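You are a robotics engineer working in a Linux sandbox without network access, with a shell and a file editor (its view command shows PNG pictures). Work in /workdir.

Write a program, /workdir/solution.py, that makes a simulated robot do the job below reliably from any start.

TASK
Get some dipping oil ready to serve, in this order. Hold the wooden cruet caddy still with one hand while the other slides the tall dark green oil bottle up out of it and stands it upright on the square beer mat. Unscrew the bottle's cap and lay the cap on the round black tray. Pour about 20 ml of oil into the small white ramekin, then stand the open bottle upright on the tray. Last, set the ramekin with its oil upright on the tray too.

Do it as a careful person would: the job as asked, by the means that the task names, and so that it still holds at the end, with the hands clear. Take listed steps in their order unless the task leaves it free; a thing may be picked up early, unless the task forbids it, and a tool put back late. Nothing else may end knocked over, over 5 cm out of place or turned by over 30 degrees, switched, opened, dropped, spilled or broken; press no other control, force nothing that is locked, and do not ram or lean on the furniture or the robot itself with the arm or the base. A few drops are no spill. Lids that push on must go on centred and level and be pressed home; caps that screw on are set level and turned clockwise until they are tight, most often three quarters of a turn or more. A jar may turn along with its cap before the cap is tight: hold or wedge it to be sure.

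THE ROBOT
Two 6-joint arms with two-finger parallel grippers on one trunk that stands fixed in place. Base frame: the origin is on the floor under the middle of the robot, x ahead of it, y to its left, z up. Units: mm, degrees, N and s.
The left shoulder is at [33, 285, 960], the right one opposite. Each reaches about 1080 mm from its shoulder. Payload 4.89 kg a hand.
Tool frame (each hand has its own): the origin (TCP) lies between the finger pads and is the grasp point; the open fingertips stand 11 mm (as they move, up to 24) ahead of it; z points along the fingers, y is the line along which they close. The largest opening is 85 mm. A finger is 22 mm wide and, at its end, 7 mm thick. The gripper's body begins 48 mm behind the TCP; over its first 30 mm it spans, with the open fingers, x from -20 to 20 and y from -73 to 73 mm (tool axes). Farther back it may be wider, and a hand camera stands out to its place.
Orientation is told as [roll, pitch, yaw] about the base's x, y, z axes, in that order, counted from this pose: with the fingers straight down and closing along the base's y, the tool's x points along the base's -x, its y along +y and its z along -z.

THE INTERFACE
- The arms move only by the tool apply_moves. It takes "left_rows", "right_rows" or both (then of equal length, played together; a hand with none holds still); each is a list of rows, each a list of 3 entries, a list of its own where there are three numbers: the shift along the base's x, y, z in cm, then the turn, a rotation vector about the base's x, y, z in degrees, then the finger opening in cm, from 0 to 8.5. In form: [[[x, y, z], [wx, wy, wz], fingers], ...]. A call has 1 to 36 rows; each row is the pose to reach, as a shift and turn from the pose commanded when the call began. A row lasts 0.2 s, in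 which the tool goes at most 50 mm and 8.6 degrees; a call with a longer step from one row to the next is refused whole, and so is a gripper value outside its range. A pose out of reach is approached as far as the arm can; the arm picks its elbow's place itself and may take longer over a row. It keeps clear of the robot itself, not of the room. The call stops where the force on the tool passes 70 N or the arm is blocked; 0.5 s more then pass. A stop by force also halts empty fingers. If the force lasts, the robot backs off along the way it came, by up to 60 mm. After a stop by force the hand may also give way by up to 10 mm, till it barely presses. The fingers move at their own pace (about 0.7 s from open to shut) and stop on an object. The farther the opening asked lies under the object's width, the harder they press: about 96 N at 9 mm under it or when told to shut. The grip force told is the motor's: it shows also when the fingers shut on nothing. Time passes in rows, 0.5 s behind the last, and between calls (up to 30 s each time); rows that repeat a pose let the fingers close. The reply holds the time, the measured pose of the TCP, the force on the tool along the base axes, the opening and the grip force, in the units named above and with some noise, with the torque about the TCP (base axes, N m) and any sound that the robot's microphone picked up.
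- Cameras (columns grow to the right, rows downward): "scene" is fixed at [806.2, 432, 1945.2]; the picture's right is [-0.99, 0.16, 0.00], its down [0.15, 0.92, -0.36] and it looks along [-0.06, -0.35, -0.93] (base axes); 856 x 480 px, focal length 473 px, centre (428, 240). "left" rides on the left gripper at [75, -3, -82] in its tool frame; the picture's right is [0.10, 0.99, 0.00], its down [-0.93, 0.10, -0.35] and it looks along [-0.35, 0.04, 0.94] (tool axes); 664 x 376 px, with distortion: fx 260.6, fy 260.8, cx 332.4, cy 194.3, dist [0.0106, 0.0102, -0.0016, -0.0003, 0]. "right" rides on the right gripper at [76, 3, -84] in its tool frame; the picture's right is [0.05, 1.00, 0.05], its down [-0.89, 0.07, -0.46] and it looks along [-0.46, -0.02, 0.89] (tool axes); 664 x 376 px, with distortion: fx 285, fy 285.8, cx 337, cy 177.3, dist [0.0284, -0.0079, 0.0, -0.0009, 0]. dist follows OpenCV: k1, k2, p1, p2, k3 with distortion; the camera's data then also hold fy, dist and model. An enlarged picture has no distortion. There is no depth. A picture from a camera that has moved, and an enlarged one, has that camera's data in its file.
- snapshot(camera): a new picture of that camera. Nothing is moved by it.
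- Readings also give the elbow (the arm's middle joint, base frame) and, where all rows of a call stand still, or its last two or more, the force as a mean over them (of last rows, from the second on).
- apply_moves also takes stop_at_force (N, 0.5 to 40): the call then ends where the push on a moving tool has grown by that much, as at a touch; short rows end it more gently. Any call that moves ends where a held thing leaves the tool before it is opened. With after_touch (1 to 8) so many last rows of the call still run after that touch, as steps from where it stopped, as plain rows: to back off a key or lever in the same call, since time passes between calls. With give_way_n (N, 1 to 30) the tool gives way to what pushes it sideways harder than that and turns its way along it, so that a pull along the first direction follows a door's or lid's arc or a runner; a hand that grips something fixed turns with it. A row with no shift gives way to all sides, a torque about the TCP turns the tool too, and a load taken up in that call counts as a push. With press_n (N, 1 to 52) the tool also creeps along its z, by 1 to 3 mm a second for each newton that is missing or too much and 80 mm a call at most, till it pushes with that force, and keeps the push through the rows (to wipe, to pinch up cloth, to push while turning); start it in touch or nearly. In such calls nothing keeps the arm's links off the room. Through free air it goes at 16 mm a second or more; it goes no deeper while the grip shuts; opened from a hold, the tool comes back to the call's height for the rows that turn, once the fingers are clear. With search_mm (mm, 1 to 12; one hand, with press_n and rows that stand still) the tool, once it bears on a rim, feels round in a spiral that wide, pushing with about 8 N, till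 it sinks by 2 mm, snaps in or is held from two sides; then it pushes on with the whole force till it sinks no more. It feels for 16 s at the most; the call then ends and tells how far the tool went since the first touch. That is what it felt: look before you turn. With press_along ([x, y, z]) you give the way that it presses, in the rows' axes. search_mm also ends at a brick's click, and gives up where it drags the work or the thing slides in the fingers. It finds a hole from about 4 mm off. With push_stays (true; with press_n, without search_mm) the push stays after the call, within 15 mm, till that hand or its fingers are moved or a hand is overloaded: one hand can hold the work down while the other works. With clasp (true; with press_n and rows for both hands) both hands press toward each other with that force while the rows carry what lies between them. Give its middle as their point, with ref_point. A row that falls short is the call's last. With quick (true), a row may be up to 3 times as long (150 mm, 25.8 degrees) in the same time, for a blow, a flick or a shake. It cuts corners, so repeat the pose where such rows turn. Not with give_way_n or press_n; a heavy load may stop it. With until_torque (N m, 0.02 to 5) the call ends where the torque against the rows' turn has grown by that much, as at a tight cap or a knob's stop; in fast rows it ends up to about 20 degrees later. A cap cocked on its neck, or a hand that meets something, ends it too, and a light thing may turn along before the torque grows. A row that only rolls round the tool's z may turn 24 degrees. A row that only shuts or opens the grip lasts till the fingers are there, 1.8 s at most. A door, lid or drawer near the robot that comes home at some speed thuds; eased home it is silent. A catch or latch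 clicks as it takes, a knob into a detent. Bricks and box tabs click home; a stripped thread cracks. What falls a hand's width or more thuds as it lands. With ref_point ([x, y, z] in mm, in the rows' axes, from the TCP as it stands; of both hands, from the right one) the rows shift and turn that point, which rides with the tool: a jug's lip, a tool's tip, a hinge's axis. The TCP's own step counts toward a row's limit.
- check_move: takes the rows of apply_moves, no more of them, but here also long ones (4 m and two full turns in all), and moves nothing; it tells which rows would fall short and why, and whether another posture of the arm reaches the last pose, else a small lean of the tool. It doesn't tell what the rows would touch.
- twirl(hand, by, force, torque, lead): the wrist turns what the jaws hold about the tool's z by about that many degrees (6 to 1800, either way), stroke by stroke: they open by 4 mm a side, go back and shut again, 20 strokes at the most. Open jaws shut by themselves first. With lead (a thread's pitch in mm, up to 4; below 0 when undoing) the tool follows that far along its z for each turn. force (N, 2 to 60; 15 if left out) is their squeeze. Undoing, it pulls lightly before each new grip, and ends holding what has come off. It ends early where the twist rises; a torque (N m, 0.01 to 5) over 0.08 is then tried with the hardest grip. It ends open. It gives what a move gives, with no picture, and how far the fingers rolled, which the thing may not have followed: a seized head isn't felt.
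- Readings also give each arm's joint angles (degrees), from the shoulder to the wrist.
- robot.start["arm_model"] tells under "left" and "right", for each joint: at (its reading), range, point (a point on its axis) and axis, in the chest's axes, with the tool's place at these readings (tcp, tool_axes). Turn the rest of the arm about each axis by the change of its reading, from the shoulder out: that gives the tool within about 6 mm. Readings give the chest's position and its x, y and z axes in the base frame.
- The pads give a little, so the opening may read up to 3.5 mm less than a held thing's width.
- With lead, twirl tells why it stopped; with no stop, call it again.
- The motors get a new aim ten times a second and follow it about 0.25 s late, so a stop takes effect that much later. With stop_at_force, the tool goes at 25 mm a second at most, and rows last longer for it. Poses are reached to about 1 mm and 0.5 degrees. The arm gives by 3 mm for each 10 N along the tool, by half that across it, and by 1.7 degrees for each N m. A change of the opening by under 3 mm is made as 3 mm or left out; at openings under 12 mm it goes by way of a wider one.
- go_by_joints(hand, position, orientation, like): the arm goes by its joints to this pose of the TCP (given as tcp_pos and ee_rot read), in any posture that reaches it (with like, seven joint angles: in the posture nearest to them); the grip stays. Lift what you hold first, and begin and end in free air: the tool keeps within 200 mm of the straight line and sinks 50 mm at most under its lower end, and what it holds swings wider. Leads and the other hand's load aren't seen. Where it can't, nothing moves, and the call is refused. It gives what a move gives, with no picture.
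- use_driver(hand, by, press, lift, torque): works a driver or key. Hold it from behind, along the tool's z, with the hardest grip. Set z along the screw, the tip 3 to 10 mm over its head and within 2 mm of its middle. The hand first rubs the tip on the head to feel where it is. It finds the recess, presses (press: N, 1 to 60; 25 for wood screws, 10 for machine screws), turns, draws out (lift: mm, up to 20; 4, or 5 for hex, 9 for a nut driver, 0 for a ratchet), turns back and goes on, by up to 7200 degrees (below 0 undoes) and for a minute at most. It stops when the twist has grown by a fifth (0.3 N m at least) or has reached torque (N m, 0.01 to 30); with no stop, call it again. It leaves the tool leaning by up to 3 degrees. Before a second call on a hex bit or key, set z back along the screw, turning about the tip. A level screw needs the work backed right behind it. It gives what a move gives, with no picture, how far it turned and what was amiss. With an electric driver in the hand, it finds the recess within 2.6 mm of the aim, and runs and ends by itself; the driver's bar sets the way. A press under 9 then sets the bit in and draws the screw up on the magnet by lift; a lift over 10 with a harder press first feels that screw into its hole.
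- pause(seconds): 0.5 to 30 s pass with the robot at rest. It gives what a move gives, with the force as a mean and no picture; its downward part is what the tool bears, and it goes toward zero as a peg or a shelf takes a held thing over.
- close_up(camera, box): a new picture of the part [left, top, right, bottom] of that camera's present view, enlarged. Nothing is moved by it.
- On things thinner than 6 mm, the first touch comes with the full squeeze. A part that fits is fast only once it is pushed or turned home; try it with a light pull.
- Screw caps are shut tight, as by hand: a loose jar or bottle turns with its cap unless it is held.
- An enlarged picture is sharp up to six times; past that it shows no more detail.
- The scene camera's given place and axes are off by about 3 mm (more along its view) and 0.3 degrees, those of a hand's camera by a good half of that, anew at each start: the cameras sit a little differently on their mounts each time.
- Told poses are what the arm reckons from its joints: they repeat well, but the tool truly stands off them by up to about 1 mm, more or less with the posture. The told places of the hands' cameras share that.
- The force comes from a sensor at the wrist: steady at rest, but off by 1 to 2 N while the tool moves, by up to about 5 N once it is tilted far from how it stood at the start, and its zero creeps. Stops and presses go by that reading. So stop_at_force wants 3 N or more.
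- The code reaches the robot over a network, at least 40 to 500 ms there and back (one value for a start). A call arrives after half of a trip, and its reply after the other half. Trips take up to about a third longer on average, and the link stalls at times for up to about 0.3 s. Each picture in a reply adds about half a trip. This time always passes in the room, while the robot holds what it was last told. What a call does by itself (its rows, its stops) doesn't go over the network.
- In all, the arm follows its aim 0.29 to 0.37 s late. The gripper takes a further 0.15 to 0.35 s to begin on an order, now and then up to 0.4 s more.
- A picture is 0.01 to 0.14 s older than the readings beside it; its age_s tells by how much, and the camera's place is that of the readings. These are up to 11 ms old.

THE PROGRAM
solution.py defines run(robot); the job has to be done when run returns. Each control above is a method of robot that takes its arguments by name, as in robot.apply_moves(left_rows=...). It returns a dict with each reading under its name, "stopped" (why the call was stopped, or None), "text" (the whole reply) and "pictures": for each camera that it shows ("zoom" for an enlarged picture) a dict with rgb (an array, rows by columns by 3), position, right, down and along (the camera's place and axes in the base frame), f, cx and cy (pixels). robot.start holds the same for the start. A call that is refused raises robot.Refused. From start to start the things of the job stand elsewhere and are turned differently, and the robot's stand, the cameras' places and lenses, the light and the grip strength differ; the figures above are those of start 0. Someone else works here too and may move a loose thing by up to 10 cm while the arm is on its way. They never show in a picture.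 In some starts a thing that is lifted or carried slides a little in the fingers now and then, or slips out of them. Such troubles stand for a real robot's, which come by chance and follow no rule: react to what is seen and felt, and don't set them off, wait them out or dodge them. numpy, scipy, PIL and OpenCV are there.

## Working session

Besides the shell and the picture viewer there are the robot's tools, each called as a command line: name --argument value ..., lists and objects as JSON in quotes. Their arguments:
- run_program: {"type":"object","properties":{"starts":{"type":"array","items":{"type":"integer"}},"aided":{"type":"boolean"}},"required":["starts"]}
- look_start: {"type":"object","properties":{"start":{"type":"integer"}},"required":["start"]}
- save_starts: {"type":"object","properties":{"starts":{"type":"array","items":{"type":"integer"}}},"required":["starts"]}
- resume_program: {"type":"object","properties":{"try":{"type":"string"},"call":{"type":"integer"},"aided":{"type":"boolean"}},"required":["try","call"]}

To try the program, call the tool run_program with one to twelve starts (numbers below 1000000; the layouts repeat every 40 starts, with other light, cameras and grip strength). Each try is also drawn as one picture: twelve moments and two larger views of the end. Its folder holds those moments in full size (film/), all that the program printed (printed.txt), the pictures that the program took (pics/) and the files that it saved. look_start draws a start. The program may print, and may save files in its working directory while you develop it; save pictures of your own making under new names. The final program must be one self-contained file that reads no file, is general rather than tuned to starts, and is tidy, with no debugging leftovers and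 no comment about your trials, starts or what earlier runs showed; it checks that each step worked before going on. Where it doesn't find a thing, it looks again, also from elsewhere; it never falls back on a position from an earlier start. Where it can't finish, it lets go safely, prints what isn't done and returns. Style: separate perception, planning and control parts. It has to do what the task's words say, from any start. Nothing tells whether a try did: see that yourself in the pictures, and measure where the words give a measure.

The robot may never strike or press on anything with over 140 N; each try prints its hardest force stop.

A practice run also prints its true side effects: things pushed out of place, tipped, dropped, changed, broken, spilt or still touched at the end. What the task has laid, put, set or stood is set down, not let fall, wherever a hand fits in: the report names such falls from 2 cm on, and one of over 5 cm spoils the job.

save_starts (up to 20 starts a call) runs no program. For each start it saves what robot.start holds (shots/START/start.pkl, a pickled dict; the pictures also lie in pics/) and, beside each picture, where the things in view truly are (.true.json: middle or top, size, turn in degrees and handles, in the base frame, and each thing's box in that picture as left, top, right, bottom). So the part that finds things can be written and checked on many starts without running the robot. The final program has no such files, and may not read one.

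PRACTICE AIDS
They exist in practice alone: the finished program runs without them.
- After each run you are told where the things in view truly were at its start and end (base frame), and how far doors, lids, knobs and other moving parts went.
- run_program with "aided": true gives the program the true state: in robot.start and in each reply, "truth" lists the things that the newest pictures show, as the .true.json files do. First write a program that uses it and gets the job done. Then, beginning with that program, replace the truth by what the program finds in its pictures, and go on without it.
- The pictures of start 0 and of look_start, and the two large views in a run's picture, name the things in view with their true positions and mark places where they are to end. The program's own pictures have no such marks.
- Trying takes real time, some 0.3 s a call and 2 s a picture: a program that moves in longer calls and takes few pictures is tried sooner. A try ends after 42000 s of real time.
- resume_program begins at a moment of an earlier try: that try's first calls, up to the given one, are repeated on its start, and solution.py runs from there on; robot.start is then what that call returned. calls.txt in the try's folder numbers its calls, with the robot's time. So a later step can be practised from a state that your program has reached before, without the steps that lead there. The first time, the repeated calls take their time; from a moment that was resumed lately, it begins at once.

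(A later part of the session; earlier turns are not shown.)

```bash
cd /workdir && ls && wc -l parts/*.py && cat dev/build.sh && cat dev/hook.py && cat dev/slipbottle.py
```

```text
dev
parts
pics
runs
shots
solution.py
start0
   180 parts/00_base.py
   231 parts/05_model.py
   395 parts/10_see.py
    52 parts/12_clutter.py
   266 parts/14_eyes.py
   650 parts/20_plan.py
   140 parts/30_control.py
   420 parts/40_job.py
  2334 total
cd /workdir; cat parts/*.py > dev/sol.py
if [ "$1" = final ]; then cp dev/sol.py solution.py; else cat dev/sol.py dev/hook.py $@ > solution.py; fi


# ---------------- DEV HOOK (not part of the final program)
import pickle, traceback
np.set_printoptions(linewidth=250, precision=1, suppress=True)
_N = {'caddy': 'cruet caddy', 'mat': 'beer mat', 'tray': 'round tray', 'ramekin': 'ramekin', 'bottle': 'tall oil bottle', 'cap': 'lid'}
_T, _S = {}, {'n': 0}
_print = print
def _log(*a):
    with open('log.txt', 'a') as f: _print(*a, file=f)
def print(*a): _log('!!', *a); _print(f'#{_S["n"]}', *a)
def _mid(W, n): return transform(W.poses[n], np.array([[0, 0, {'bottle': 156.5, 'cap': 11, 'ramekin': 23, 'caddy': 192, 'tray': 11.5, 'mat': .8}[n]]]))[0]
def _err(W, n): return (_mid(W, n) - _T[_N[n]]['centre']) if _N[n] in _T and n in W.poses else ''
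class _Spy:
    def __init__(s, r): s.r, s.start, s.Refused = r, r.start, r.Refused
    def __getattr__(s, k):
        def f(**a):
            r = getattr(s.r, k)(**a); _S['n'] += 1; W = _S['job'].world
            for o in r.get('truth') or []:
                p = _T.get(o['name']); _T[o['name']] = o
                n = next((n for n in _N if _N[n] == o['name']), None)
                if p and 'centre' in p and not any(W.holder(q) for q in W.parts(n)) and (norm(np.subtract(p['centre'], o['centre'])) > 9 or abs(p.get('tilt', 0) - o.get('tilt', 0)) > 4):
                    print('MOVED', o['name'], np.array(p['centre']), 'by', np.subtract(o['centre'], p['centre']), 'tilt', o.get('tilt'))
            return r
        return f
def _wrap(cls, name):
    def deco(g):
        f = getattr(cls, name); setattr(cls, name, lambda *a, **k: g(f, *a, **k))
    return deco
@_wrap(Job, '__init__')
def _(f, self, robot): _S['job'] = self; f(self, robot)
@_wrap(Hands, 'call')
def _(f, self, control, **a):
    h = a.get('hand') or ('left' if 'left_rows' in a else 'right'); n = self.world.held.get(h, [None])[0]
    try: return f(self, control, **a)
    finally:
        r = self.reply; W = self.world
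        extra = {k: v for k, v in r.items() if not k.startswith(('left_', 'right_', 'chest', 'time', 'text', 'truth', 'pict', 'stopped', 'left joints', 'right joints'))}
        e = _err(W, n) if n else ''
        _log(_S['n'], r['time_s'], h[0], [q.name for q in traceback.extract_stack() if q.name not in ('_', '<lambda>', 'play', 'follow', 'trace')][-1], len(a.get(h + '_rows', [])), np.array(r[h + '_tcp_pos']), 'F', np.array(r[h + '_force']), 'M', r[h + '_moment'], 'w', r[h + '_grip_width'], (r['stopped'] or '')[:110], extra or '',
              f'{n} off {e @ W.poses[n][:3, :3]} tilt {angle_between(W.poses[n][:3, 2], EZ):.1f}/{_T.get(_N[n], {}).get("tilt")}' if len(e) else '')
@_wrap(Eyes, 'sighting')
def _(f, self, name, camera, *a, **k):
    r = f(self, name, camera, *a, **k); _S.setdefault('s', []).append(f'{camera[0]}#{_S["n"]}:' + (f'{r.match:.2f}/{r.in_sight:.2f}' if r else 'NONE')); return r
@_wrap(Eyes, 'locate')
def _(f, self, name, *a, **k):
    r = f(self, name, *a, **k); _log('  see', name, *_S.pop('s', []), len(r), self.world.position(name), 'err', _err(self.world, name), 'sd', np.sqrt(np.diag(self.doubts.get(name, ANYWHERE)))); return r
@_wrap(Eyes, 'look')
def _(f, self, camera, name, *a):
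    r = f(self, camera, name, *a)
    if 'b' in _S: _S['b'].append((_S['n'], vars(r.view), self.screens(*self.world.parts(name))))
    return r
_fit_slide = fit_slide
def fit_slide(*a):
    r = _S['fit'] = _fit_slide(*a); return r
@_wrap(Eyes, 'bottle_slide')
def _(f, self, hand, *a):
    W = self.world; _S['b'] = []; r = f(self, hand, *a); b = _S.pop('b'); T = _T.get(_N['bottle']); Lid = _T.get('lid'); a, m = _S.pop('fit', (None, 0))
    _log('  slide', hand[0], *[f'{w["camera"][0]}#{n}' for n, w, _ in b], a, f'{m:.2f}', 'SLID' if r is not None else '')
    if r is not None: print('slid', a, round(m))
    if _KEEP and m > 11: pickle.dump(dict(hand=hand, views=b, pose=W.poses['bottle'], grip=W.held[hand][1], capped=W.capped, lowest=110.0 * W.bottle_in_caddy(), truth=T, lid=Lid), open(f'slide{_S["n"]:03d}.pkl', 'wb'))
    return r
_KEEP = True
@_wrap(Dosing, 'note')
def _(f, self, oil):
    _log(f'  dash {self.tilt:.2f} x{self.rows} -> {oil:.1f}'); f(self, oil)
@_wrap(OilGauge, 'read')
def _(f, self):
    r = f(self); _log(f'  oil #{_S["n"]} {r:.1f}'); return r
@_wrap(Job, 'survey')
def _(f, self):
    f(self); W = self.world; _log('table', W.table_z, 'scene err', self.eyes.scene_error, 'clutter', len(W.clutter), 'tray', 350 * norm(W.poses['tray'][:3, 0]), _T.get('round tray', {}).get('size'), *[f'{n} {_err(W, n)}' for n in W.poses]); np.save('clutter.npy', W.clutter)
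    if _SURVEY_ONLY: raise StopIteration
@_wrap(Job, 'attempt')
def _(f, self, what, *a, **k):
    _log('==', what); return f(self, what, *a, **k)
_run = run
_SURVEY_ONLY = False
def run(robot):
    try: _run(_Spy(robot))
    except StopIteration: pass

_D = {'legs': 0, 'done': set()}
@_wrap(Hands, 'call')
def _(f, self, control, **a):
    W = self.world; h = W.holder('bottle'); names = [q.name for q in traceback.extract_stack()]; rows = a.get(f'{h}_rows')
    step = next((n for n in ('unscrew_cap', 'pour_oil', 'bottle_to_tray') if n in names), None)
    if rows and step and 'carry' in names and step not in _D['done'] and len(rows) > 5 and self.grips[h].width > 50 and angle_between(W.poses['bottle'][:3, 2], EZ) < 8 and W.position('bottle')[2] < W.table_z + 75:
        _D['done'].add(step); rows[0][2] = rows[1][2] = 5.8; print('FORCED SLIP from', W.position('bottle') - W.table_z * EZ)
    return f(self, control, **a)
```

```bash
cd /workdir && cat parts/40_job.py
```

```text
# =============================================================================
# The job
# =============================================================================

MOVED = 14.0        # a thing that is found farther than this from where it was needs a new plan
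ATTEMPTS = 6


def displacement(before, after, point):
    return norm(transform(after @ inverse(before), point[None])[0] - point)


class Job:
    """The steps of the job; each takes up the work wherever an earlier attempt left it."""

    def __init__(self, robot):
        self.robot, self.world = robot, World(robot.start)
        self.eyes, self.hands = Eyes(robot, self.world), Hands(robot, self.world)
        self.caddy_home = None      # where the caddy was slid from
        self.dosing = Dosing()

    # ---- getting about and looking

    def free_hands(self):
        return [hand for hand in HANDS if hand not in self.world.held]

    def stand_back(self, hand, sweep=NO_BALLS):
        """Takes a free hand to a lookout that is clear of the other arm and of what that will sweep."""
        goal = plan_lookout(self.world, hand, np.vstack([sweep, self.world.arm_balls(OTHER[hand])]))
        if norm(origin(goal) - origin(self.world.tools[hand])) > 10.0:
            self.hands.travel(hand, goal, OPEN)

    def make_way(self, stance):
        if OTHER[stance.hand] not in self.world.held:
            self.stand_back(OTHER[stance.hand], stance.sweep(Space(self.world, stance.hand)))

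    def carry(self, hand, goal):
        """Takes a load to a pose, but no farther than to where it is seen to slide; tells whether it got there."""
        leg = 140.0 if self.world.holder("bottle") == hand else 1000.0
        return not any(self.has_slid(hand) for _ in self.hands.carry(hand, goal, leg))

    def look_around(self, target, without=()):
        """Takes the free hands to one view of a target after another, pausing at each."""
        for elevation, distance in ((45.0, 400.0), (65.0, 480.0), (35.0, 600.0)):
            for hand in self.free_hands():
                space = Space(self.world, hand, others=self.world.arm_balls(OTHER[hand]))
                sight_space = Space(self.world, hand, without, self.world.arm_balls(OTHER[hand]))
                poses, merits = viewpoints(sight_space, target + 40.0 * EZ, [distance], [elevation], 10.0)
                merits = space.rate(poses[:, None], gripper_balls(OPEN), merits)
                if np.isfinite(merits.max()):
                    self.hands.travel(hand, poses[merits.argmax()], OPEN)
                    yield hand

    def overviews(self):
        """Frees both hands, with the bottle back on the mat, and gives one camera after another a view of the table."""
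        if self.world.holder("bottle"):
            self.bottle_to_mat()
        self.clear_hands()
        yield from ("scene", *HANDS)
        for name in ("tray", "ramekin"):
            yield from self.look_around((self.world.position(name) + self.world.middle) / 2, list(self.world.poses))

    def find(self, name):
        """Brings a thing's pose up to date, from other viewpoints if need be."""
        if self.eyes.locate(name):
            return
        if name == "cap":
            finds = map(self.eyes.discover_cap, self.overviews())
        else:
            middle = transform(self.world.poses[name], self.eyes.outline(name).middle[None])[0]
            finds = (self.eyes.locate(name, 160.0) for _ in self.look_around(middle, (name, "caddy", "bottle")))
        if not any(finds):
            raise Failure(f"the {name} is not to be seen")

    def has_slid(self, hand):
        """Tells whether a hand holds the bottle and that has slid in its fingers; the grip is then corrected."""
        pose = self.eyes.bottle_slide(hand) if self.world.holder("bottle") == hand else None
        if pose is not None:
            before = self.hands.grips[hand]
            self.hands.note_slide(hand, pose)
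            if before.firm and not self.hands.grips[hand].firm:
                raise Failure("the bottle has slid so far that it has to be gripped anew")
        return pose is not None

    def survey(self):
        world, eyes = self.world, self.eyes
        names = ("mat", "ramekin", "tray", "caddy")
        world.poses, world.table_z, eyes.scene_error = {}, USUAL_TABLE_HEIGHT, np.zeros(3)
        overview = eyes.snapshot("scene")
        for name in names[:3]:
            world.poses.update((name, pose) for pose in eyes.scan(overview, name)[:1])
        if not world.poses:
            raise Failure("none of the things is to be seen")
        world.outline_work()
        world.poses = {}
        for hand in HANDS:
            self.stand_back(hand)

        views, groups = [eyes.snapshot(camera) for camera in ("scene", *HANDS)], {}
        for name in names:
            elsewhere = (eyes.snapshot(hand) for hand in self.look_around(world.middle + 250.0 * EZ, names))
            groups[name] = eyes.discover(name, chain(views, elsewhere))
            if not groups[name]:
                raise Failure(f"the {name} is not to be seen")
            world.table_z = np.average([origin(pose)[2] for pose in world.poses.values()],
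                                       weights=[1 / eyes.doubts[found][2, 2] for found in world.poses])
        eyes.level(groups)
        world.outline_work()
        eyes.discover_clutter(views)
        elsewhere = self.look_around(world.position("caddy") + 180.0 * EZ, names)
        if not any(eyes.discover_bottle() for _ in chain([None], elsewhere)):
            raise Failure("the bottle is not to be seen")

    # ---- taking and setting down

    def take(self, name, plan):
        """Grips a thing as planned, following it if it is moved, and lifts it; returns the hand."""
        world, hands = self.world, self.hands
        for _ in range(ATTEMPTS):
            stance, before = plan(), world.poses[name]
            self.make_way(stance)
            hands.travel(stance.hand, stance.way_in[0], stance.grip.opening)
            self.find(name)
            stayed = norm(origin(world.tools[stance.hand]) - origin(stance.way_in[0])) < MOVED
            if stayed and displacement(before, world.poses[name], origin(stance.path[0])) < MOVED:
                break
        else:
            raise Failure(f"the {name} does not stay where it was seen")
        now = world.poses[name] if name == "caddy" else frame(world.position(name), before[:3, :3])
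        stance = stance.moved(now @ inverse(before))
        hands.reach_in(stance, 12.0)
        hands.close(stance.hand)
        self.lift(stance)
        return stance.hand

    def lift(self, stance):
        """Follows a stance's path, making up for a slide in the fingers before the load goes sideways."""
        hands, hand, heights = self.hands, stance.hand, origin(stance.path)[:, 2]
        top = np.argmax(heights > heights.max() - 1.0)
        if top > 0:
            hands.trace(hand, stance.path[1:top + 1])
        if self.has_slid(hand):
            hands.trace(hand, stance.path[top:] @ inverse(stance.grip.pose) @ hands.grips[hand].pose, stop_at_force=12.0)
        elif top < len(heights) - 1:
            hands.trace(hand, stance.path[top + 1:])

    def put(self, hand, plan, support=None):
        """Sets a hand's load down as planned, following the support if it is moved."""
        world, hands = self.world, self.hands
        name = hands.grips[hand].thing
        for _ in range(ATTEMPTS):
            stance, before = plan(), world.poses.get(support)
            self.make_way(stance)
            if not self.carry(hand, stance.path[-1]):
                continue
            if support:
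                self.eyes.locate(support)
                shift = world.position(support) - origin(before)
                if norm(shift) > MOVED:
                    continue
                hands.trace(hand, frame(shift) @ stance.path[-1:])
            if hands.lower(hand, LIFT) < 8.0 or not self.has_slid(hand):
                return hands.release(hand)
        raise Failure(f"the {name} does not come to rest over its place")

    def park(self, hand, prospect=None):
        self.put(hand, lambda: plan_resting_place(self.world, hand, self.hands.grips[hand], prospect))

    def set_down(self, hand):
        """Sets a hand's load down right where it is, or else near by."""
        drop = free_drop(self.world, hand)
        if drop is None:
            return self.park(hand)
        self.hands.lower(hand, drop)
        self.hands.release(hand)

    def recover(self):
        """Draws back hands that are left idle, sets down a bottle that is slipping, and finds what was dropped."""
        world, hands = self.world, self.hands
        holder = world.holder("bottle")
        for hand, grip in list(hands.grips.items())[::-1]:
            if hand not in world.held or (grip.thing == "caddy" and not holder):
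                hands.release(hand)
        if holder:
            self.has_slid(holder)
            if not hands.grips[holder].firm:
                self.set_down(holder)
        for name in sorted(world.dropped):
            self.find(name)

    def let_go(self):
        for hand, grip in list(self.hands.grips.items())[::-1]:
            if grip.thing == "caddy":
                self.hands.release(hand)
            else:
                self.set_down(hand)

    def ways_to_carry(self, grips, positions):
        return [way for hand in self.free_hands() for way in carrying(self.world, hand, grips, positions)]

    def relay(self, name, spots, merits):
        """Moves a thing to one of the places with whichever hand can, changing the grip on the way if need be."""
        world, hands = self.world, self.hands
        hand, wanted = world.holder(name), f"move the {name}"
        if hand and not stances(Space(world, hand), hands.grips[hand], spots):
            self.park(hand)
        hand = world.holder(name) or self.take(name, lambda: best(self.ways_to_carry(GRIPS[name], spots), wanted))
        self.put(hand, lambda: best(relay_stances(Space(world, hand), hands.grips[hand], spots, merits), wanted))

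    def fetch(self, name, hand, grips, positions):
        """Gets a thing into a hand, with a grip that can set it down at one of the positions."""
        world = self.world
        if world.holder(name) == hand:
            return
        if world.holder(name) or not carrying(world, hand, grips, positions()):
            spots, merits = spots_to_take_from(world, hand, grips)
            if not world.holder(name) and not self.ways_to_carry(GRIPS[name], spots):
                self.relay(name, *spots_to_take_from(world, hand, GRIPS[name]))
            self.relay(name, spots, merits)
        self.take(name, lambda: best(carrying(world, hand, grips, positions()), f"take the {name}"))

    def on_tray(self, name):
        return norm((self.world.position(name) - self.world.position("tray"))[:2]) < tray_room(self.world, name)

    def bring_to_tray(self, name):
        world, hands = self.world, self.hands
        spots = lambda: tray_spots(world, name)
        if world.holder(name) or name in world.dropped or not self.on_tray(name):
            world.dropped.discard(name)
            self.find("tray")
            for rider in world.riders("tray"):
                self.eyes.locate(rider)
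            hand = world.holder(name)
            if hand is None:
                self.find(name)
            ways = tray_stances(Space(world, hand), hands.grips[hand]) if hand else self.ways_to_carry(GRIPS[name], spots())
            hand = ranked(ways)[0].hand if ways else tray_hand(world)
            if not ways and hand in world.held:
                self.park(hand)
            if hand != world.holder(name):
                self.fetch(name, hand, tray_grips(world, hand, name), spots)
            self.put(hand, lambda: plan_tray_place(world, hand, hands.grips[hand]), "tray")
        self.find(name)
        self.find("tray")
        if not self.on_tray(name):
            raise Failure(f"the {name} is not on the tray")

    # ---- the steps

    def slide_caddy(self, goal):
        hand = self.take("caddy", lambda: best(caddy_slides(self.world, goal, 2.0), "slide the caddy"))
        self.hands.release(hand)
        self.find("caddy")

    def steady_caddy(self):
        """Takes hold of the caddy, after sliding it round if both hands cannot get at it; returns the hand."""
        world = self.world
        if world.holder("caddy"):
            self.hands.release(world.holder("caddy"))
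        if not steadying_holds(world):
            goal = plan_caddy_place(world)
            if self.caddy_home is None:
                self.caddy_home = world.poses["caddy"]
            self.slide_caddy(goal)
        return self.take("caddy", lambda: best(steadying_holds(world), "hold the caddy"))

    def put_caddy_back(self):
        if self.caddy_home is not None:
            self.slide_caddy(best(caddy_returns(self.world, self.caddy_home), "slide the caddy back").destination)
            if not in_place(self.world.poses["caddy"], self.caddy_home, 1.5):
                raise Failure("the caddy is not back in its place")
            self.caddy_home = None

    def put_caddy_back_early(self):
        """Slides the caddy back at once, unless it would then bar the way to the bottle."""
        if self.caddy_home is not None:
            later = self.world.imagine("caddy", self.caddy_home)
            if top_merit(way for hand in HANDS for way in carrying(later, hand, GRIPS["bottle"], mat_spots(later))) > 35.0:
                self.put_caddy_back()

    def bottle_to_mat(self):
        world, hands = self.world, self.hands
        on_mat = lambda: norm((world.position("bottle") - world.position("mat"))[:2]) < MAT_HALF - 28.0
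        hand = world.holder("bottle")
        if hand is None and world.bottle_in_caddy():
            taker = OTHER[self.steady_caddy()]
            hand = self.take("bottle", lambda: best(extractions(world, taker), "draw out the bottle"))
        elif hand is None and not on_mat():
            hand = self.take("bottle", lambda: best(self.ways_to_carry(NECK_GRIPS, mat_spots(world)), "take the bottle"))
        if hand:
            self.eyes.locate("mat")
            self.put(hand, lambda: best(mat_stances(Space(world, hand), hands.grips[hand]), "reach the mat"), "mat")
        if world.holder("caddy"):
            hands.release(world.holder("caddy"))
        self.find("bottle")
        self.find("mat")
        if not on_mat():
            raise Failure("the bottle is not on the mat")

    def grip_bottle(self):
        """Gets the bottle's body into the hand that is not on the tray's side, and returns that hand."""
        hand = OTHER[tray_hand(self.world)]
        self.fetch("bottle", hand, BODY_GRIPS, lambda: self.world.position("bottle"))
        return hand

    def unscrew_cap(self):
        world, hands = self.world, self.hands
        if not world.capped:
            return
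        holder = self.grip_bottle()
        opener = OTHER[holder]
        for _ in range(ATTEMPTS):
            stance = plan_unscrewing(world, holder, hands.grips[holder])
            self.make_way(stance)
            if self.carry(holder, stance.path[0]):
                break
        stance = best(cap_stances(Space(world, opener, ["bottle"]), world.poses["bottle"]), "reach the cap")
        hands.travel(opener, stance.way_in[0], CAP_GRIP.opening)
        world.poses["cap"] = stance.place
        if not self.eyes.locate("cap", 30.0, 1):
            raise Failure("the cap is not to be seen")
        stance = stance.moved(world.poses["cap"] @ inverse(stance.place))
        hands.reach_in(stance, 8.0)
        if not hands.unscrew(opener):
            raise Failure("the cap did not come off")
        world.capped = False
        hands.hold(opener)
        hands.trace(opener, [slide(EZ, 45.0) @ world.tools[opener]], 8.0)
        roll = world.arms[opener].posture(world.tools[opener])[0][5] * world.arms[opener].sign
        hands.follow(opener, world.tools[opener] @ turn(EZ, np.linspace(0.0, -roll, 12)))

    def cap_to_tray(self):
        self.bring_to_tray("cap")

    def pour_oil(self):
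        world, hands = self.world, self.hands
        hand = self.grip_bottle()
        watcher = OTHER[hand]
        self.stand_back(watcher)
        self.find("ramekin")
        if not pourings(world, hand):
            self.park(hand, ramekin_access)
            self.relay("ramekin", *spots_to_pour_at(world, hand))
            self.grip_bottle()
        before, pouring = world.position("ramekin"), best(pourings(world, hand), "pour into the ramekin")
        if not self.carry(hand, pouring.poses(world, POUR_TILTS[0])):
            raise Failure("the bottle has slid in the fingers")
        hands.travel(watcher, plan_watch(world, pouring)[0], OPEN)
        try:
            self.lean(pouring, 60.0)
            self.find("ramekin")
            if norm(world.position("ramekin") - before) > MOVED:
                raise Failure("the ramekin is not where it was")
            self.dose(pouring, OilGauge(self.eyes, watcher))
        finally:
            if world.holder("bottle"):
                self.lean(pouring, POUR_TILTS[0])

    def lean(self, pouring, tilt):
        now = angle_between(self.world.poses["bottle"][:3, 2], EZ)
        tilts = np.linspace(now, tilt, 2 + int(abs(tilt - now) / 4.0))[1:]
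        self.hands.trace(pouring.hand, pouring.poses(self.world, tilts), 20.0)

    def dose(self, pouring, gauge):
        """Pours dash after dash until the ramekin holds enough."""
        dosing = self.dosing
        dosing.oil = gauge.read()
        self.lean(pouring, dosing.tilt - dosing.SWING)
        while dosing.oil < dosing.ENOUGH:
            if self.has_slid(pouring.hand):
                dosing.tilt -= 1.0
                self.lean(pouring, dosing.tilt - dosing.SWING)
            self.hands.follow(pouring.hand, pouring.poses(self.world, dosing.dash()))
            dosing.note(gauge.read())

    def bottle_to_tray(self):
        self.bring_to_tray("bottle")

    def ramekin_to_tray(self):
        self.bring_to_tray("ramekin")

    def clear_hands(self):
        for hand in sorted(self.free_hands(), key=lambda hand: -origin(self.world.tools[hand])[0]):
            self.stand_back(hand)

    def attempt(self, what, step):
        """Tries a step a few times, beginning anew with the free hands drawn back; tells whether it was done."""
        self.world.dead_ends.clear()
        for again in range(ATTEMPTS):
            try:
                self.recover()
                if again and self.world.sides:
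                    self.clear_hands()
                step()
                return True
            except (Failure, self.robot.Refused) as trouble:
                print(f"Trying to {what}: {trouble}")
        return False


def run(robot):
    job = Job(robot)
    steps = [("find the things", job.survey),
             ("stand the bottle on the beer mat", job.bottle_to_mat),
             ("unscrew the cap", job.unscrew_cap),
             ("lay the cap on the tray", job.cap_to_tray),
             ("pour the oil", job.pour_oil),
             ("stand the bottle on the tray", job.bottle_to_tray),
             ("set the ramekin on the tray", job.ramekin_to_tray)]
    tidying = [("leave the caddy in its place", job.put_caddy_back), ("take the hands away", job.clear_hands)]
    while steps and job.attempt(*steps[0]):
        if steps.pop(0)[1] == job.bottle_to_mat:
            job.attempt("slide the caddy back", job.put_caddy_back_early)
    if steps:
        job.attempt("let go", job.let_go)
    undone = [what for what, _ in steps] + [what for what, step in tidying if not job.attempt(what, step)]
    if undone:
        print("Not done:", "; ".join(undone))
    else:
        print(f"Done, with about {job.dosing.oil:.0f} ml of oil in the ramekin.")
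```

```bash
cd /workdir && cat parts/00_base.py parts/05_model.py
```

```text
"""Get dipping oil ready to serve with a two-armed robot.

The file has five parts: geometry, perception (outlines of the things fitted to
the pictures), planning (kinematics, clearances, grasps and paths), control
(the calls to the robot) and the job itself.  Lengths are in mm, angles in
degrees, and poses are 4 x 4 matrices in the base frame.
"""
from copy import copy
from dataclasses import dataclass, replace
from functools import cached_property
from itertools import chain, product

import cv2
import numpy as np
from scipy.linalg import block_diag
from scipy.spatial import ConvexHull, cKDTree
from scipy.spatial.distance import cdist
from scipy.spatial.transform import Rotation

HANDS = ("left", "right")
OTHER = {"left": "right", "right": "left"}
EX, EY, EZ = np.eye(3)

# Nominal shapes.  A thing's frame has its origin in the middle of its foot.
BOTTLE_PROFILE = np.array([(0, 27), (160, 27), (222, 11), (313, 11)], float)   # height, radius
BOTTLE_HEIGHT, COLLAR_RADIUS = 313.0, 14.5
CAP_RADIUS, CAP_HEIGHT, CAP_TOP = 14.0, 22.0, 316.0
CADDY_HALF = np.array([80.0, 83.0])
CADDY_WALL, CADDY_FLOOR, CADDY_BOARD = 82.0, 8.0, 7.0
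ROD_RADIUS = 4.5
HANDLE_HALF = np.array([(79, 82), (81, 270), (77, 285), (51, 341), (41, 358),
                        (28, 371), (14, 378), (0, 380.5)])                     # y, z
RAMEKIN_RADIUS, RAMEKIN_HEIGHT, RAMEKIN_BEAD = 45.3, 46.0, 2.5
MAT_HALF, MAT_THICKNESS = 50.0, 1.7
TRAY_RADIUS, TRAY_RIM, TRAY_FLOOR = 175.0, 24.0, 5.0
MENU_PANEL, MENU_HEIGHT, MENU_FOLD = 105.0, 297.0, 42.0     # it stands on the table in a zigzag
CLUTTER_HEIGHT = 165.0          # of the other things that stand about, at the most
USUAL_TABLE_HEIGHT = 745.0      # where the search begins; the cameras tell the true one


class Failure(Exception):
    """A step could not be done."""


# =============================================================================
# Geometry
# =============================================================================

def norm(v):
    return np.linalg.norm(v, axis=-1)


def unit(v):
    v = np.asarray(v, float)
    return v / np.maximum(norm(v), 1e-9)[..., None]


def wrap(angle):
    return (angle + 180.0) % 360.0 - 180.0


def heading(angle):
    """Level unit vector(s) at an azimuth."""
    a = np.radians(angle)
    return np.stack([np.cos(a), np.sin(a), np.zeros_like(a)], -1)


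def azimuth(v):
    return np.degrees(np.arctan2(v[..., 1], v[..., 0]))


def angle_between(a, b):
    return np.degrees(np.arccos(np.clip(np.sum(unit(a) * unit(b), -1), -1, 1)))


def frame(position=(0, 0, 0), axes=np.eye(3)):
    position, axes = np.asarray(position, float), np.asarray(axes, float)
    pose = np.zeros(np.broadcast_shapes(position.shape[:-1], axes.shape[:-2]) + (4, 4))
    pose[..., :3, :3], pose[..., :3, 3], pose[..., 3, 3] = axes, position, 1.0
    return pose


def turn(axis, angle):
    """Pose(s) that turn about an axis through the origin."""
    vector = np.asarray(axis, float) * np.asarray(angle, float)[..., None]
    axes = Rotation.from_rotvec(vector.reshape(-1, 3), degrees=True).as_matrix()
    return frame(axes=axes.reshape(vector.shape + (3,)))


def slide(axis, distance):
    """Pose(s) that shift along an axis."""
    return frame(np.asarray(axis, float) * np.asarray(distance, float)[..., None])


def upright(position, yaw=0.0):
    return frame(position) @ turn(EZ, yaw)


def origin(pose):
    return pose[..., :3, 3]


def yaw_of(pose):
    return azimuth(pose[..., :3, 0])


def inverse(pose):
    return np.linalg.inv(pose)


def rotate(pose, vectors):
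    return vectors @ np.swapaxes(pose[..., :3, :3], -1, -2)


def transform(pose, points):
    """Points (M, 3) as pose(s) (..., 4, 4) place them: (..., M, 3)."""
    return rotate(pose, points) + origin(pose)[..., None, :]


def turn_between(a, b):
    """Rotation vector, in base axes, that takes pose a to pose(s) b."""
    return Rotation.from_matrix(b[..., :3, :3] @ a[:3, :3].T).as_rotvec(degrees=True)


def blend(a, b, shares):
    """Poses at these shares of the straight way from a to b."""
    return frame(origin(a) + shares[:, None] * (origin(b) - origin(a)), (turn(turn_between(a, b), shares) @ a)[:, :3, :3])


def line(poses, step=10.0, step_angle=3.0):
    """Poses along straight legs through the given ones, both ends included."""
    path = [poses[0][None]]
    for a, b in zip(poses[:-1], poses[1:]):
        count = np.ceil(max(norm(origin(b) - origin(a)) / step, norm(turn_between(a, b)) / step_angle, 1e-6))
        path.append(blend(a, b, np.arange(1, count + 1) / count))
    return np.concatenate(path)


def resample(corners, step):
    """Evenly spaced points of a polyline, and its directions there."""
    corners = np.asarray(corners, float)
    legs = np.diff(corners, axis=0)
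    run = np.r_[0, np.cumsum(norm(legs))]
    count = max(1, round(run[-1] / step))
    at = (np.arange(count) + 0.5) * run[-1] / count
    points = np.stack([np.interp(at, run, column) for column in corners.T], -1)
    return points, unit(legs)[np.searchsorted(run, at) - 1]


def ring(radius, height, count):
    """Points of a level circle, anticlockwise, and its directions there."""
    angles = (np.arange(count) + 0.5) * 360.0 / count
    return radius * heading(angles) + height * EZ, heading(angles + 90.0)


def rectangle(half_x, half_y, height):
    return [(sx * half_x, sy * half_y, height)
            for sx, sy in ((1, -1), (1, 1), (-1, 1), (-1, -1), (1, -1))]


def grid(*ranges):
    return np.stack(np.meshgrid(*ranges, indexing="ij"), -1).reshape(-1, len(ranges)).astype(float)


def spread(half, step):
    """Multiples of step that cover -half .. half."""
    count = int(np.ceil(half / step - 0.5))
    return step * np.arange(-count, count + 1)


def menu_corners():
    side = MENU_PANEL * np.array([EX / 2, EX / 2 + heading(-MENU_FOLD)])
    return np.vstack([-side[::-1], side])


def handle_curve():
    side = np.vstack([HANDLE_HALF, HANDLE_HALF[-2::-1] * (-1, 1)])
    return np.c_[np.zeros(len(side)), side]


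# =============================================================================
# Models of the robot and the things, as balls (x, y, z, radius)
# =============================================================================

GRAIN = 4.5
NO_BALLS = np.zeros((0, 4))
FINGERS_DOWN = np.diag([-1.0, 1.0, -1.0, 1.0])


def balls_at(points, radius):
    points = np.asarray(points, float)
    return np.concatenate([points, np.broadcast_to(radius, points.shape[:-1])[..., None]], -1)


def placed(pose, balls):
    return balls_at(transform(pose, balls[:, :3]), balls[:, 3])


def bottle_solid():
    heights = np.r_[27.0:220.0:14.0, 226.0:290.0:9.0]
    return np.vstack([balls_at(heights[:, None] * EZ, np.interp(heights, *BOTTLE_PROFILE.T)),
                      balls_at([294.0 * EZ, 304.0 * EZ], 15.5), balls_at(ring(22.5, GRAIN, 10)[0], GRAIN)])


def caddy_solid():
    walls = [resample(rectangle(*(CADDY_HALF - 4.0), height), 7.0)[0]
             for height in np.arange(CADDY_WALL - 4.0, 0.0, -9.0)]
    return np.vstack([balls_at(np.vstack(walls + [resample(handle_curve(), 4.0)[0]]), GRAIN),
                      balls_at(grid([40], [-42, 42], [50, 76]), 22.0)])


SOLIDS = {"bottle": bottle_solid(), "caddy": caddy_solid(), "mat": NO_BALLS,
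          "menu": balls_at(np.vstack([resample(menu_corners() + height * EZ, 7.0)[0]
                                      for height in np.arange(MENU_HEIGHT, 0.0, -10.0)]), GRAIN),
          "cap": balls_at([CAP_HEIGHT / 2 * EZ], 16.0),
          "tray": balls_at(ring(TRAY_RADIUS - GRAIN, TRAY_RIM - GRAIN, 150)[0], GRAIN),
          "ramekin": balls_at(np.vstack([ring(40.5, height, 26)[0] for height in (5, 24, 41.5)]), GRAIN)}
FOOTPRINTS = {"bottle": ring(27.0, 0, 12)[0], "cap": ring(CAP_RADIUS, 0, 8)[0],
              "ramekin": ring(RAMEKIN_RADIUS, 0, 16)[0], "tray": ring(TRAY_RADIUS, 0, 36)[0],
              "mat": np.array(rectangle(MAT_HALF, MAT_HALF, 0)), "caddy": np.array(rectangle(*CADDY_HALF, 0))}


def gripper_balls(opening):
    """The gripper with its camera, in the tool frame."""
    half, tip = opening / 2, 26.0 - 13.0 * (opening / 85.0) ** 2.7
    side = np.vstack([balls_at(grid([-6.5, 6.5], [half + 3.5], tip - np.array([4, 13, 23, 33])), GRAIN),
                      balls_at([(0, half + 10, tip - 44), (0, half + 16, tip - 60)], [12.0, 14.0]),
                      balls_at([(0, 16 + 0.5 * half, -50), (0, 44 + 0.22 * half, -72), (0, 18, -74)], 20.0),
                      balls_at([(82, 12, -98), (-42, 6, -100)], 23.0)])
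    return np.vstack([side, side * (1, -1, 1, 1), balls_at([(55, 0, -125)], 24.0),
                      balls_at(grid([0], [0], [-112, -145, -180, -215, -255]), [38, 40, 40, 42, 52])])


def tool_axes(yaw, pitch, roll=0.0):
    """The tool pointing along an azimuth and down by pitch; unrolled, its camera is underneath."""
    return turn(EZ, yaw) @ turn(EY, np.asarray(pitch) - 90.0) @ FINGERS_DOWN @ turn(EZ, roll)


def tool_pose(reply, hand):
    axes = Rotation.from_euler("xyz", reply[hand + "_ee_rot"], degrees=True).as_matrix()
    return frame(reply[hand + "_tcp_pos"], axes) @ FINGERS_DOWN


class Arm:
    """Inverse kinematics of an arm in the posture it starts in: elbow up, wrist unflipped."""

    def __init__(self, hand, start):
        model = start["arm_model"][hand]
        base, _, _, elbow, wrist, bend, centre = np.array(model["point"], float)
        across = np.array(model["axis"][1])
        self.sign = np.sign(model["axis"][0][2])
        self.base = base + start["chest position"]
        self.offset = abs((bend - base) @ across)
        self.upper, self.fore = (norm(np.cross(link, across)) for link in (elbow - base, wrist - elbow))
        self.link = abs((centre - bend) @ model["axis"][5])
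        self.tool = (model["tcp"] - bend) @ np.array(model["tool_axes"][2])
        self.limits = np.delete(np.array(model["range"], float), 2, 0) + (4.0, -4.0)
        self.limits[2, 0], self.limits[4] = 10.0, (12.0, 146.0)     # not stretched, not folded against itself
        self.mount = inverse(tool_pose(start, hand)) @ View(hand, start["pictures"][hand]).pose

    def posture(self, poses):
        """Joint angles (..., 6) for tool poses, and the balls of the links (..., M, 4)."""
        x, z = poses[..., :3, 0], poses[..., :3, 2]
        centre = origin(poses) - self.tool * z - self.base
        out = np.sqrt(np.maximum(norm(centre[..., :2]) ** 2 - self.offset ** 2, 1.0))
        swing = azimuth(centre) - self.sign * np.degrees(np.arctan2(self.offset, out))
        ahead, inward = heading(swing), self.sign * heading(swing + 90.0)
        dip = np.arctan2(-np.sum(z * ahead, -1), -z[..., 2])
        link = np.cos(dip)[..., None] * ahead - np.sin(dip)[..., None] * EZ
        out, up = out - self.link * np.cos(dip), centre[..., 2] + self.link * np.sin(dip)
        bend = np.arccos(np.clip((out ** 2 + up ** 2 - self.upper ** 2 - self.fore ** 2)
                                 / (2 * self.upper * self.fore), -1, 1))
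        lean = np.arctan2(out, up) - np.arctan2(self.fore * np.sin(bend), self.upper + self.fore * np.cos(bend))
        roll = np.arctan2(self.sign * np.sum(np.cross(x, link) * z, -1), -np.sum(x * link, -1))
        angles = np.stack([self.sign * swing, np.degrees(lean), np.degrees(bend),
                           wrap(np.degrees(lean + bend - dip) - 100.0) + 100.0,
                           angle_between(z, inward), np.degrees(roll)], -1)

        elbow = self.upper * (np.sin(lean)[..., None] * ahead + np.cos(lean)[..., None] * EZ)
        wrist = out[..., None] * ahead + up[..., None] * EZ
        parts = [(elbow, 62.0), (wrist, 62.0), (wrist + 65.0 * inward, 44.0),
                 (wrist + self.offset * inward - 12.0 * link, 52.0), (wrist + self.offset * inward + 45.0 * link, 44.0)]
        parts += [(elbow + share * (wrist - elbow), 51.0) for share in np.arange(1, 8) / 8]
        parts += [(share * elbow + 150.0 * inward, 70.0) for share in (0.25, 0.5, 0.75, 1.0)]
        points, radii = zip(*parts)
        return angles, balls_at(self.base + np.stack(points, -2), radii)

    def leeway(self, angles):
        """Degrees to the nearest joint limit; below zero the pose is out of reach."""
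        return np.minimum(angles - self.limits[:, 0], self.limits[:, 1] - angles).min(-1)


class World:
    """What is known of the room and the robot."""

    def __init__(self, start):
        self.arms = {hand: Arm(hand, start) for hand in HANDS}
        self.tools, self.openings = {}, {}
        self.poses = {}             # thing -> pose
        self.held = {}              # hand -> (thing, tool pose in the thing's frame)
        self.dropped = set()        # things that have to be found and taken up again
        self.capped = True
        self.cap_tumbled = False    # it may then lie on its side, along its x
        self.table_z = None
        self.table = None           # points known to lie on the table
        self.middle = None          # of the things, as they stood at first
        self.sides = None           # least and greatest y at which there is surely no wall
        self.clutter = NO_BALLS
        self.dead_ends = []         # (hand, position) to which no way was found in this step
        self.update(start)

    def update(self, reply):
        for hand in HANDS:
            self.tools[hand], self.openings[hand] = tool_pose(reply, hand), max(reply[hand + "_grip_width"], 0.0)
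        for hand, (name, grip) in self.held.items():
            if name != "caddy":
                self.poses[name] = self.tools[hand] @ inverse(grip)

    def outline_work(self, more=NO_BALLS):
        """Takes the room and the table, whose long sides are about square to the robot, from what stands there."""
        corners = np.vstack([self.footprint(name) for name in self.poses])[:, :2]
        self.middle = np.mean([self.position(name) for name in self.poses], 0)
        low, high = corners[:, 1].min(), corners[:, 1].max()
        self.sides = min(self.middle[1] - 610.0, low - 150.0), max(self.middle[1] + 610.0, high + 150.0)
        ends = min(self.middle[1] - 380.0, low), max(self.middle[1] + 380.0, high)
        corners = np.vstack([corners, more[:, :2]])
        edges = zip(corners[corners[:, 0].argsort()[[0, -1]]], (0.14, -0.14))
        self.table = np.vstack([corners, *((x + slant * abs(end - y), end) for (x, y), slant in edges for end in ends)])

    def back_corner(self, points, menu):
        """Those of the points that lie outside the work on the menu's side, from the menu to the tray's end."""
        toward = (menu[0], self.position("tray")[1]) - self.middle[:2]
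        outside = outside_hull(np.vstack([self.footprint(name) for name in self.poses]), points) > 30.0
        return points[outside & np.all((points[:, :2] - (self.middle[0], menu[1])) * toward > 0, -1)]

    def note_obstacle(self, hand, way):
        """Marks the room just ahead of an arm that was blocked on a way as taken."""
        at = norm(origin(way - self.tools[hand])).argmin()
        now, before, after = self.arms[hand].posture(np.array([self.tools[hand], *way.take([at - 1, at + 1], 0, mode="clip")]))[1]
        marks = now[:, :3] + unit((after - before)[:, :3]) * (now[:, 3:] + GRAIN)
        self.clutter = np.vstack([self.clutter, balls_at(marks[marks[:, 0] > 300.0], GRAIN)])

    def parts(self, name):
        return ("bottle", "cap") if self.capped and name in ("bottle", "cap") else (name,)

    def riders(self, name):
        """The things that stand on or in a thing."""
        return [other for other in ("bottle", "cap", "ramekin")
                if name in ("caddy", "tray") and other in self.poses and not self.holder(other)
                and outside_hull(self.footprint(name), self.position(other)) < 0]

    def set_pose(self, name, pose):
        if norm(transform(pose, FOOTPRINTS[name]) - self.footprint(name)).max() > 10.0:
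            for rider in self.riders(name):
                self.poses[rider] = frame(origin(pose @ inverse(self.poses[name]) @ self.poses[rider]))
        self.poses[name] = pose
        if self.holder(name):
            self.attach(self.holder(name), name)

    def attach(self, hand, name):
        self.held[hand] = name, inverse(self.poses[name]) @ self.tools[hand]

    def let_go(self, hand):
        """Takes what a hand held to stand upright straight under where it was."""
        if hand in self.held:
            name, grip = self.held.pop(hand)
            pose = self.tools[hand] @ inverse(grip)
            height = self.table_z if name == "caddy" else self.ground(origin(pose))
            self.set_pose(name, upright((*origin(pose)[:2], height), yaw_of(pose)))

    def ground(self, position):
        floors = {"caddy": CADDY_FLOOR, "tray": TRAY_FLOOR, "mat": MAT_THICKNESS}
        return self.table_z + sum(floor for name, floor in floors.items() if outside_hull(self.footprint(name), position) < 0)

    def imagine(self, name, pose):
        """The world as it would be with a thing set down and both hands free."""
        later = copy(self)
        later.poses, later.held = dict(self.poses), {}
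        later.set_pose(name, pose)
        return later

    def holder(self, name):
        return next((hand for hand, (held, _) in self.held.items() if held == name), None)

    def position(self, name):
        return origin(self.poses[name])

    def footprint(self, name):
        return transform(self.poses[name], FOOTPRINTS[name])

    def bottle_in_caddy(self):
        x, y, z = origin(inverse(self.poses["caddy"]) @ self.poses["bottle"])
        return max(abs(x), abs(y)) < CADDY_HALF[0] and z < CADDY_WALL

    def gear(self, hand):
        """The gripper and its load, in the tool frame."""
        balls = gripper_balls(self.openings[hand])
        if hand in self.held:
            name, grip = self.held[hand]
            balls = np.vstack([balls, placed(inverse(grip), SOLIDS[name])])
        return balls

    def arm_balls(self, hand):
        tool = self.tools[hand]
        return np.vstack([self.arms[hand].posture(tool)[1], placed(tool, gripper_balls(self.openings[hand]))])

    def thing_balls(self, without=()):
        return np.vstack([NO_BALLS] + [placed(pose, SOLIDS[name])
                                       for name, pose in self.poses.items() if name not in without])
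```

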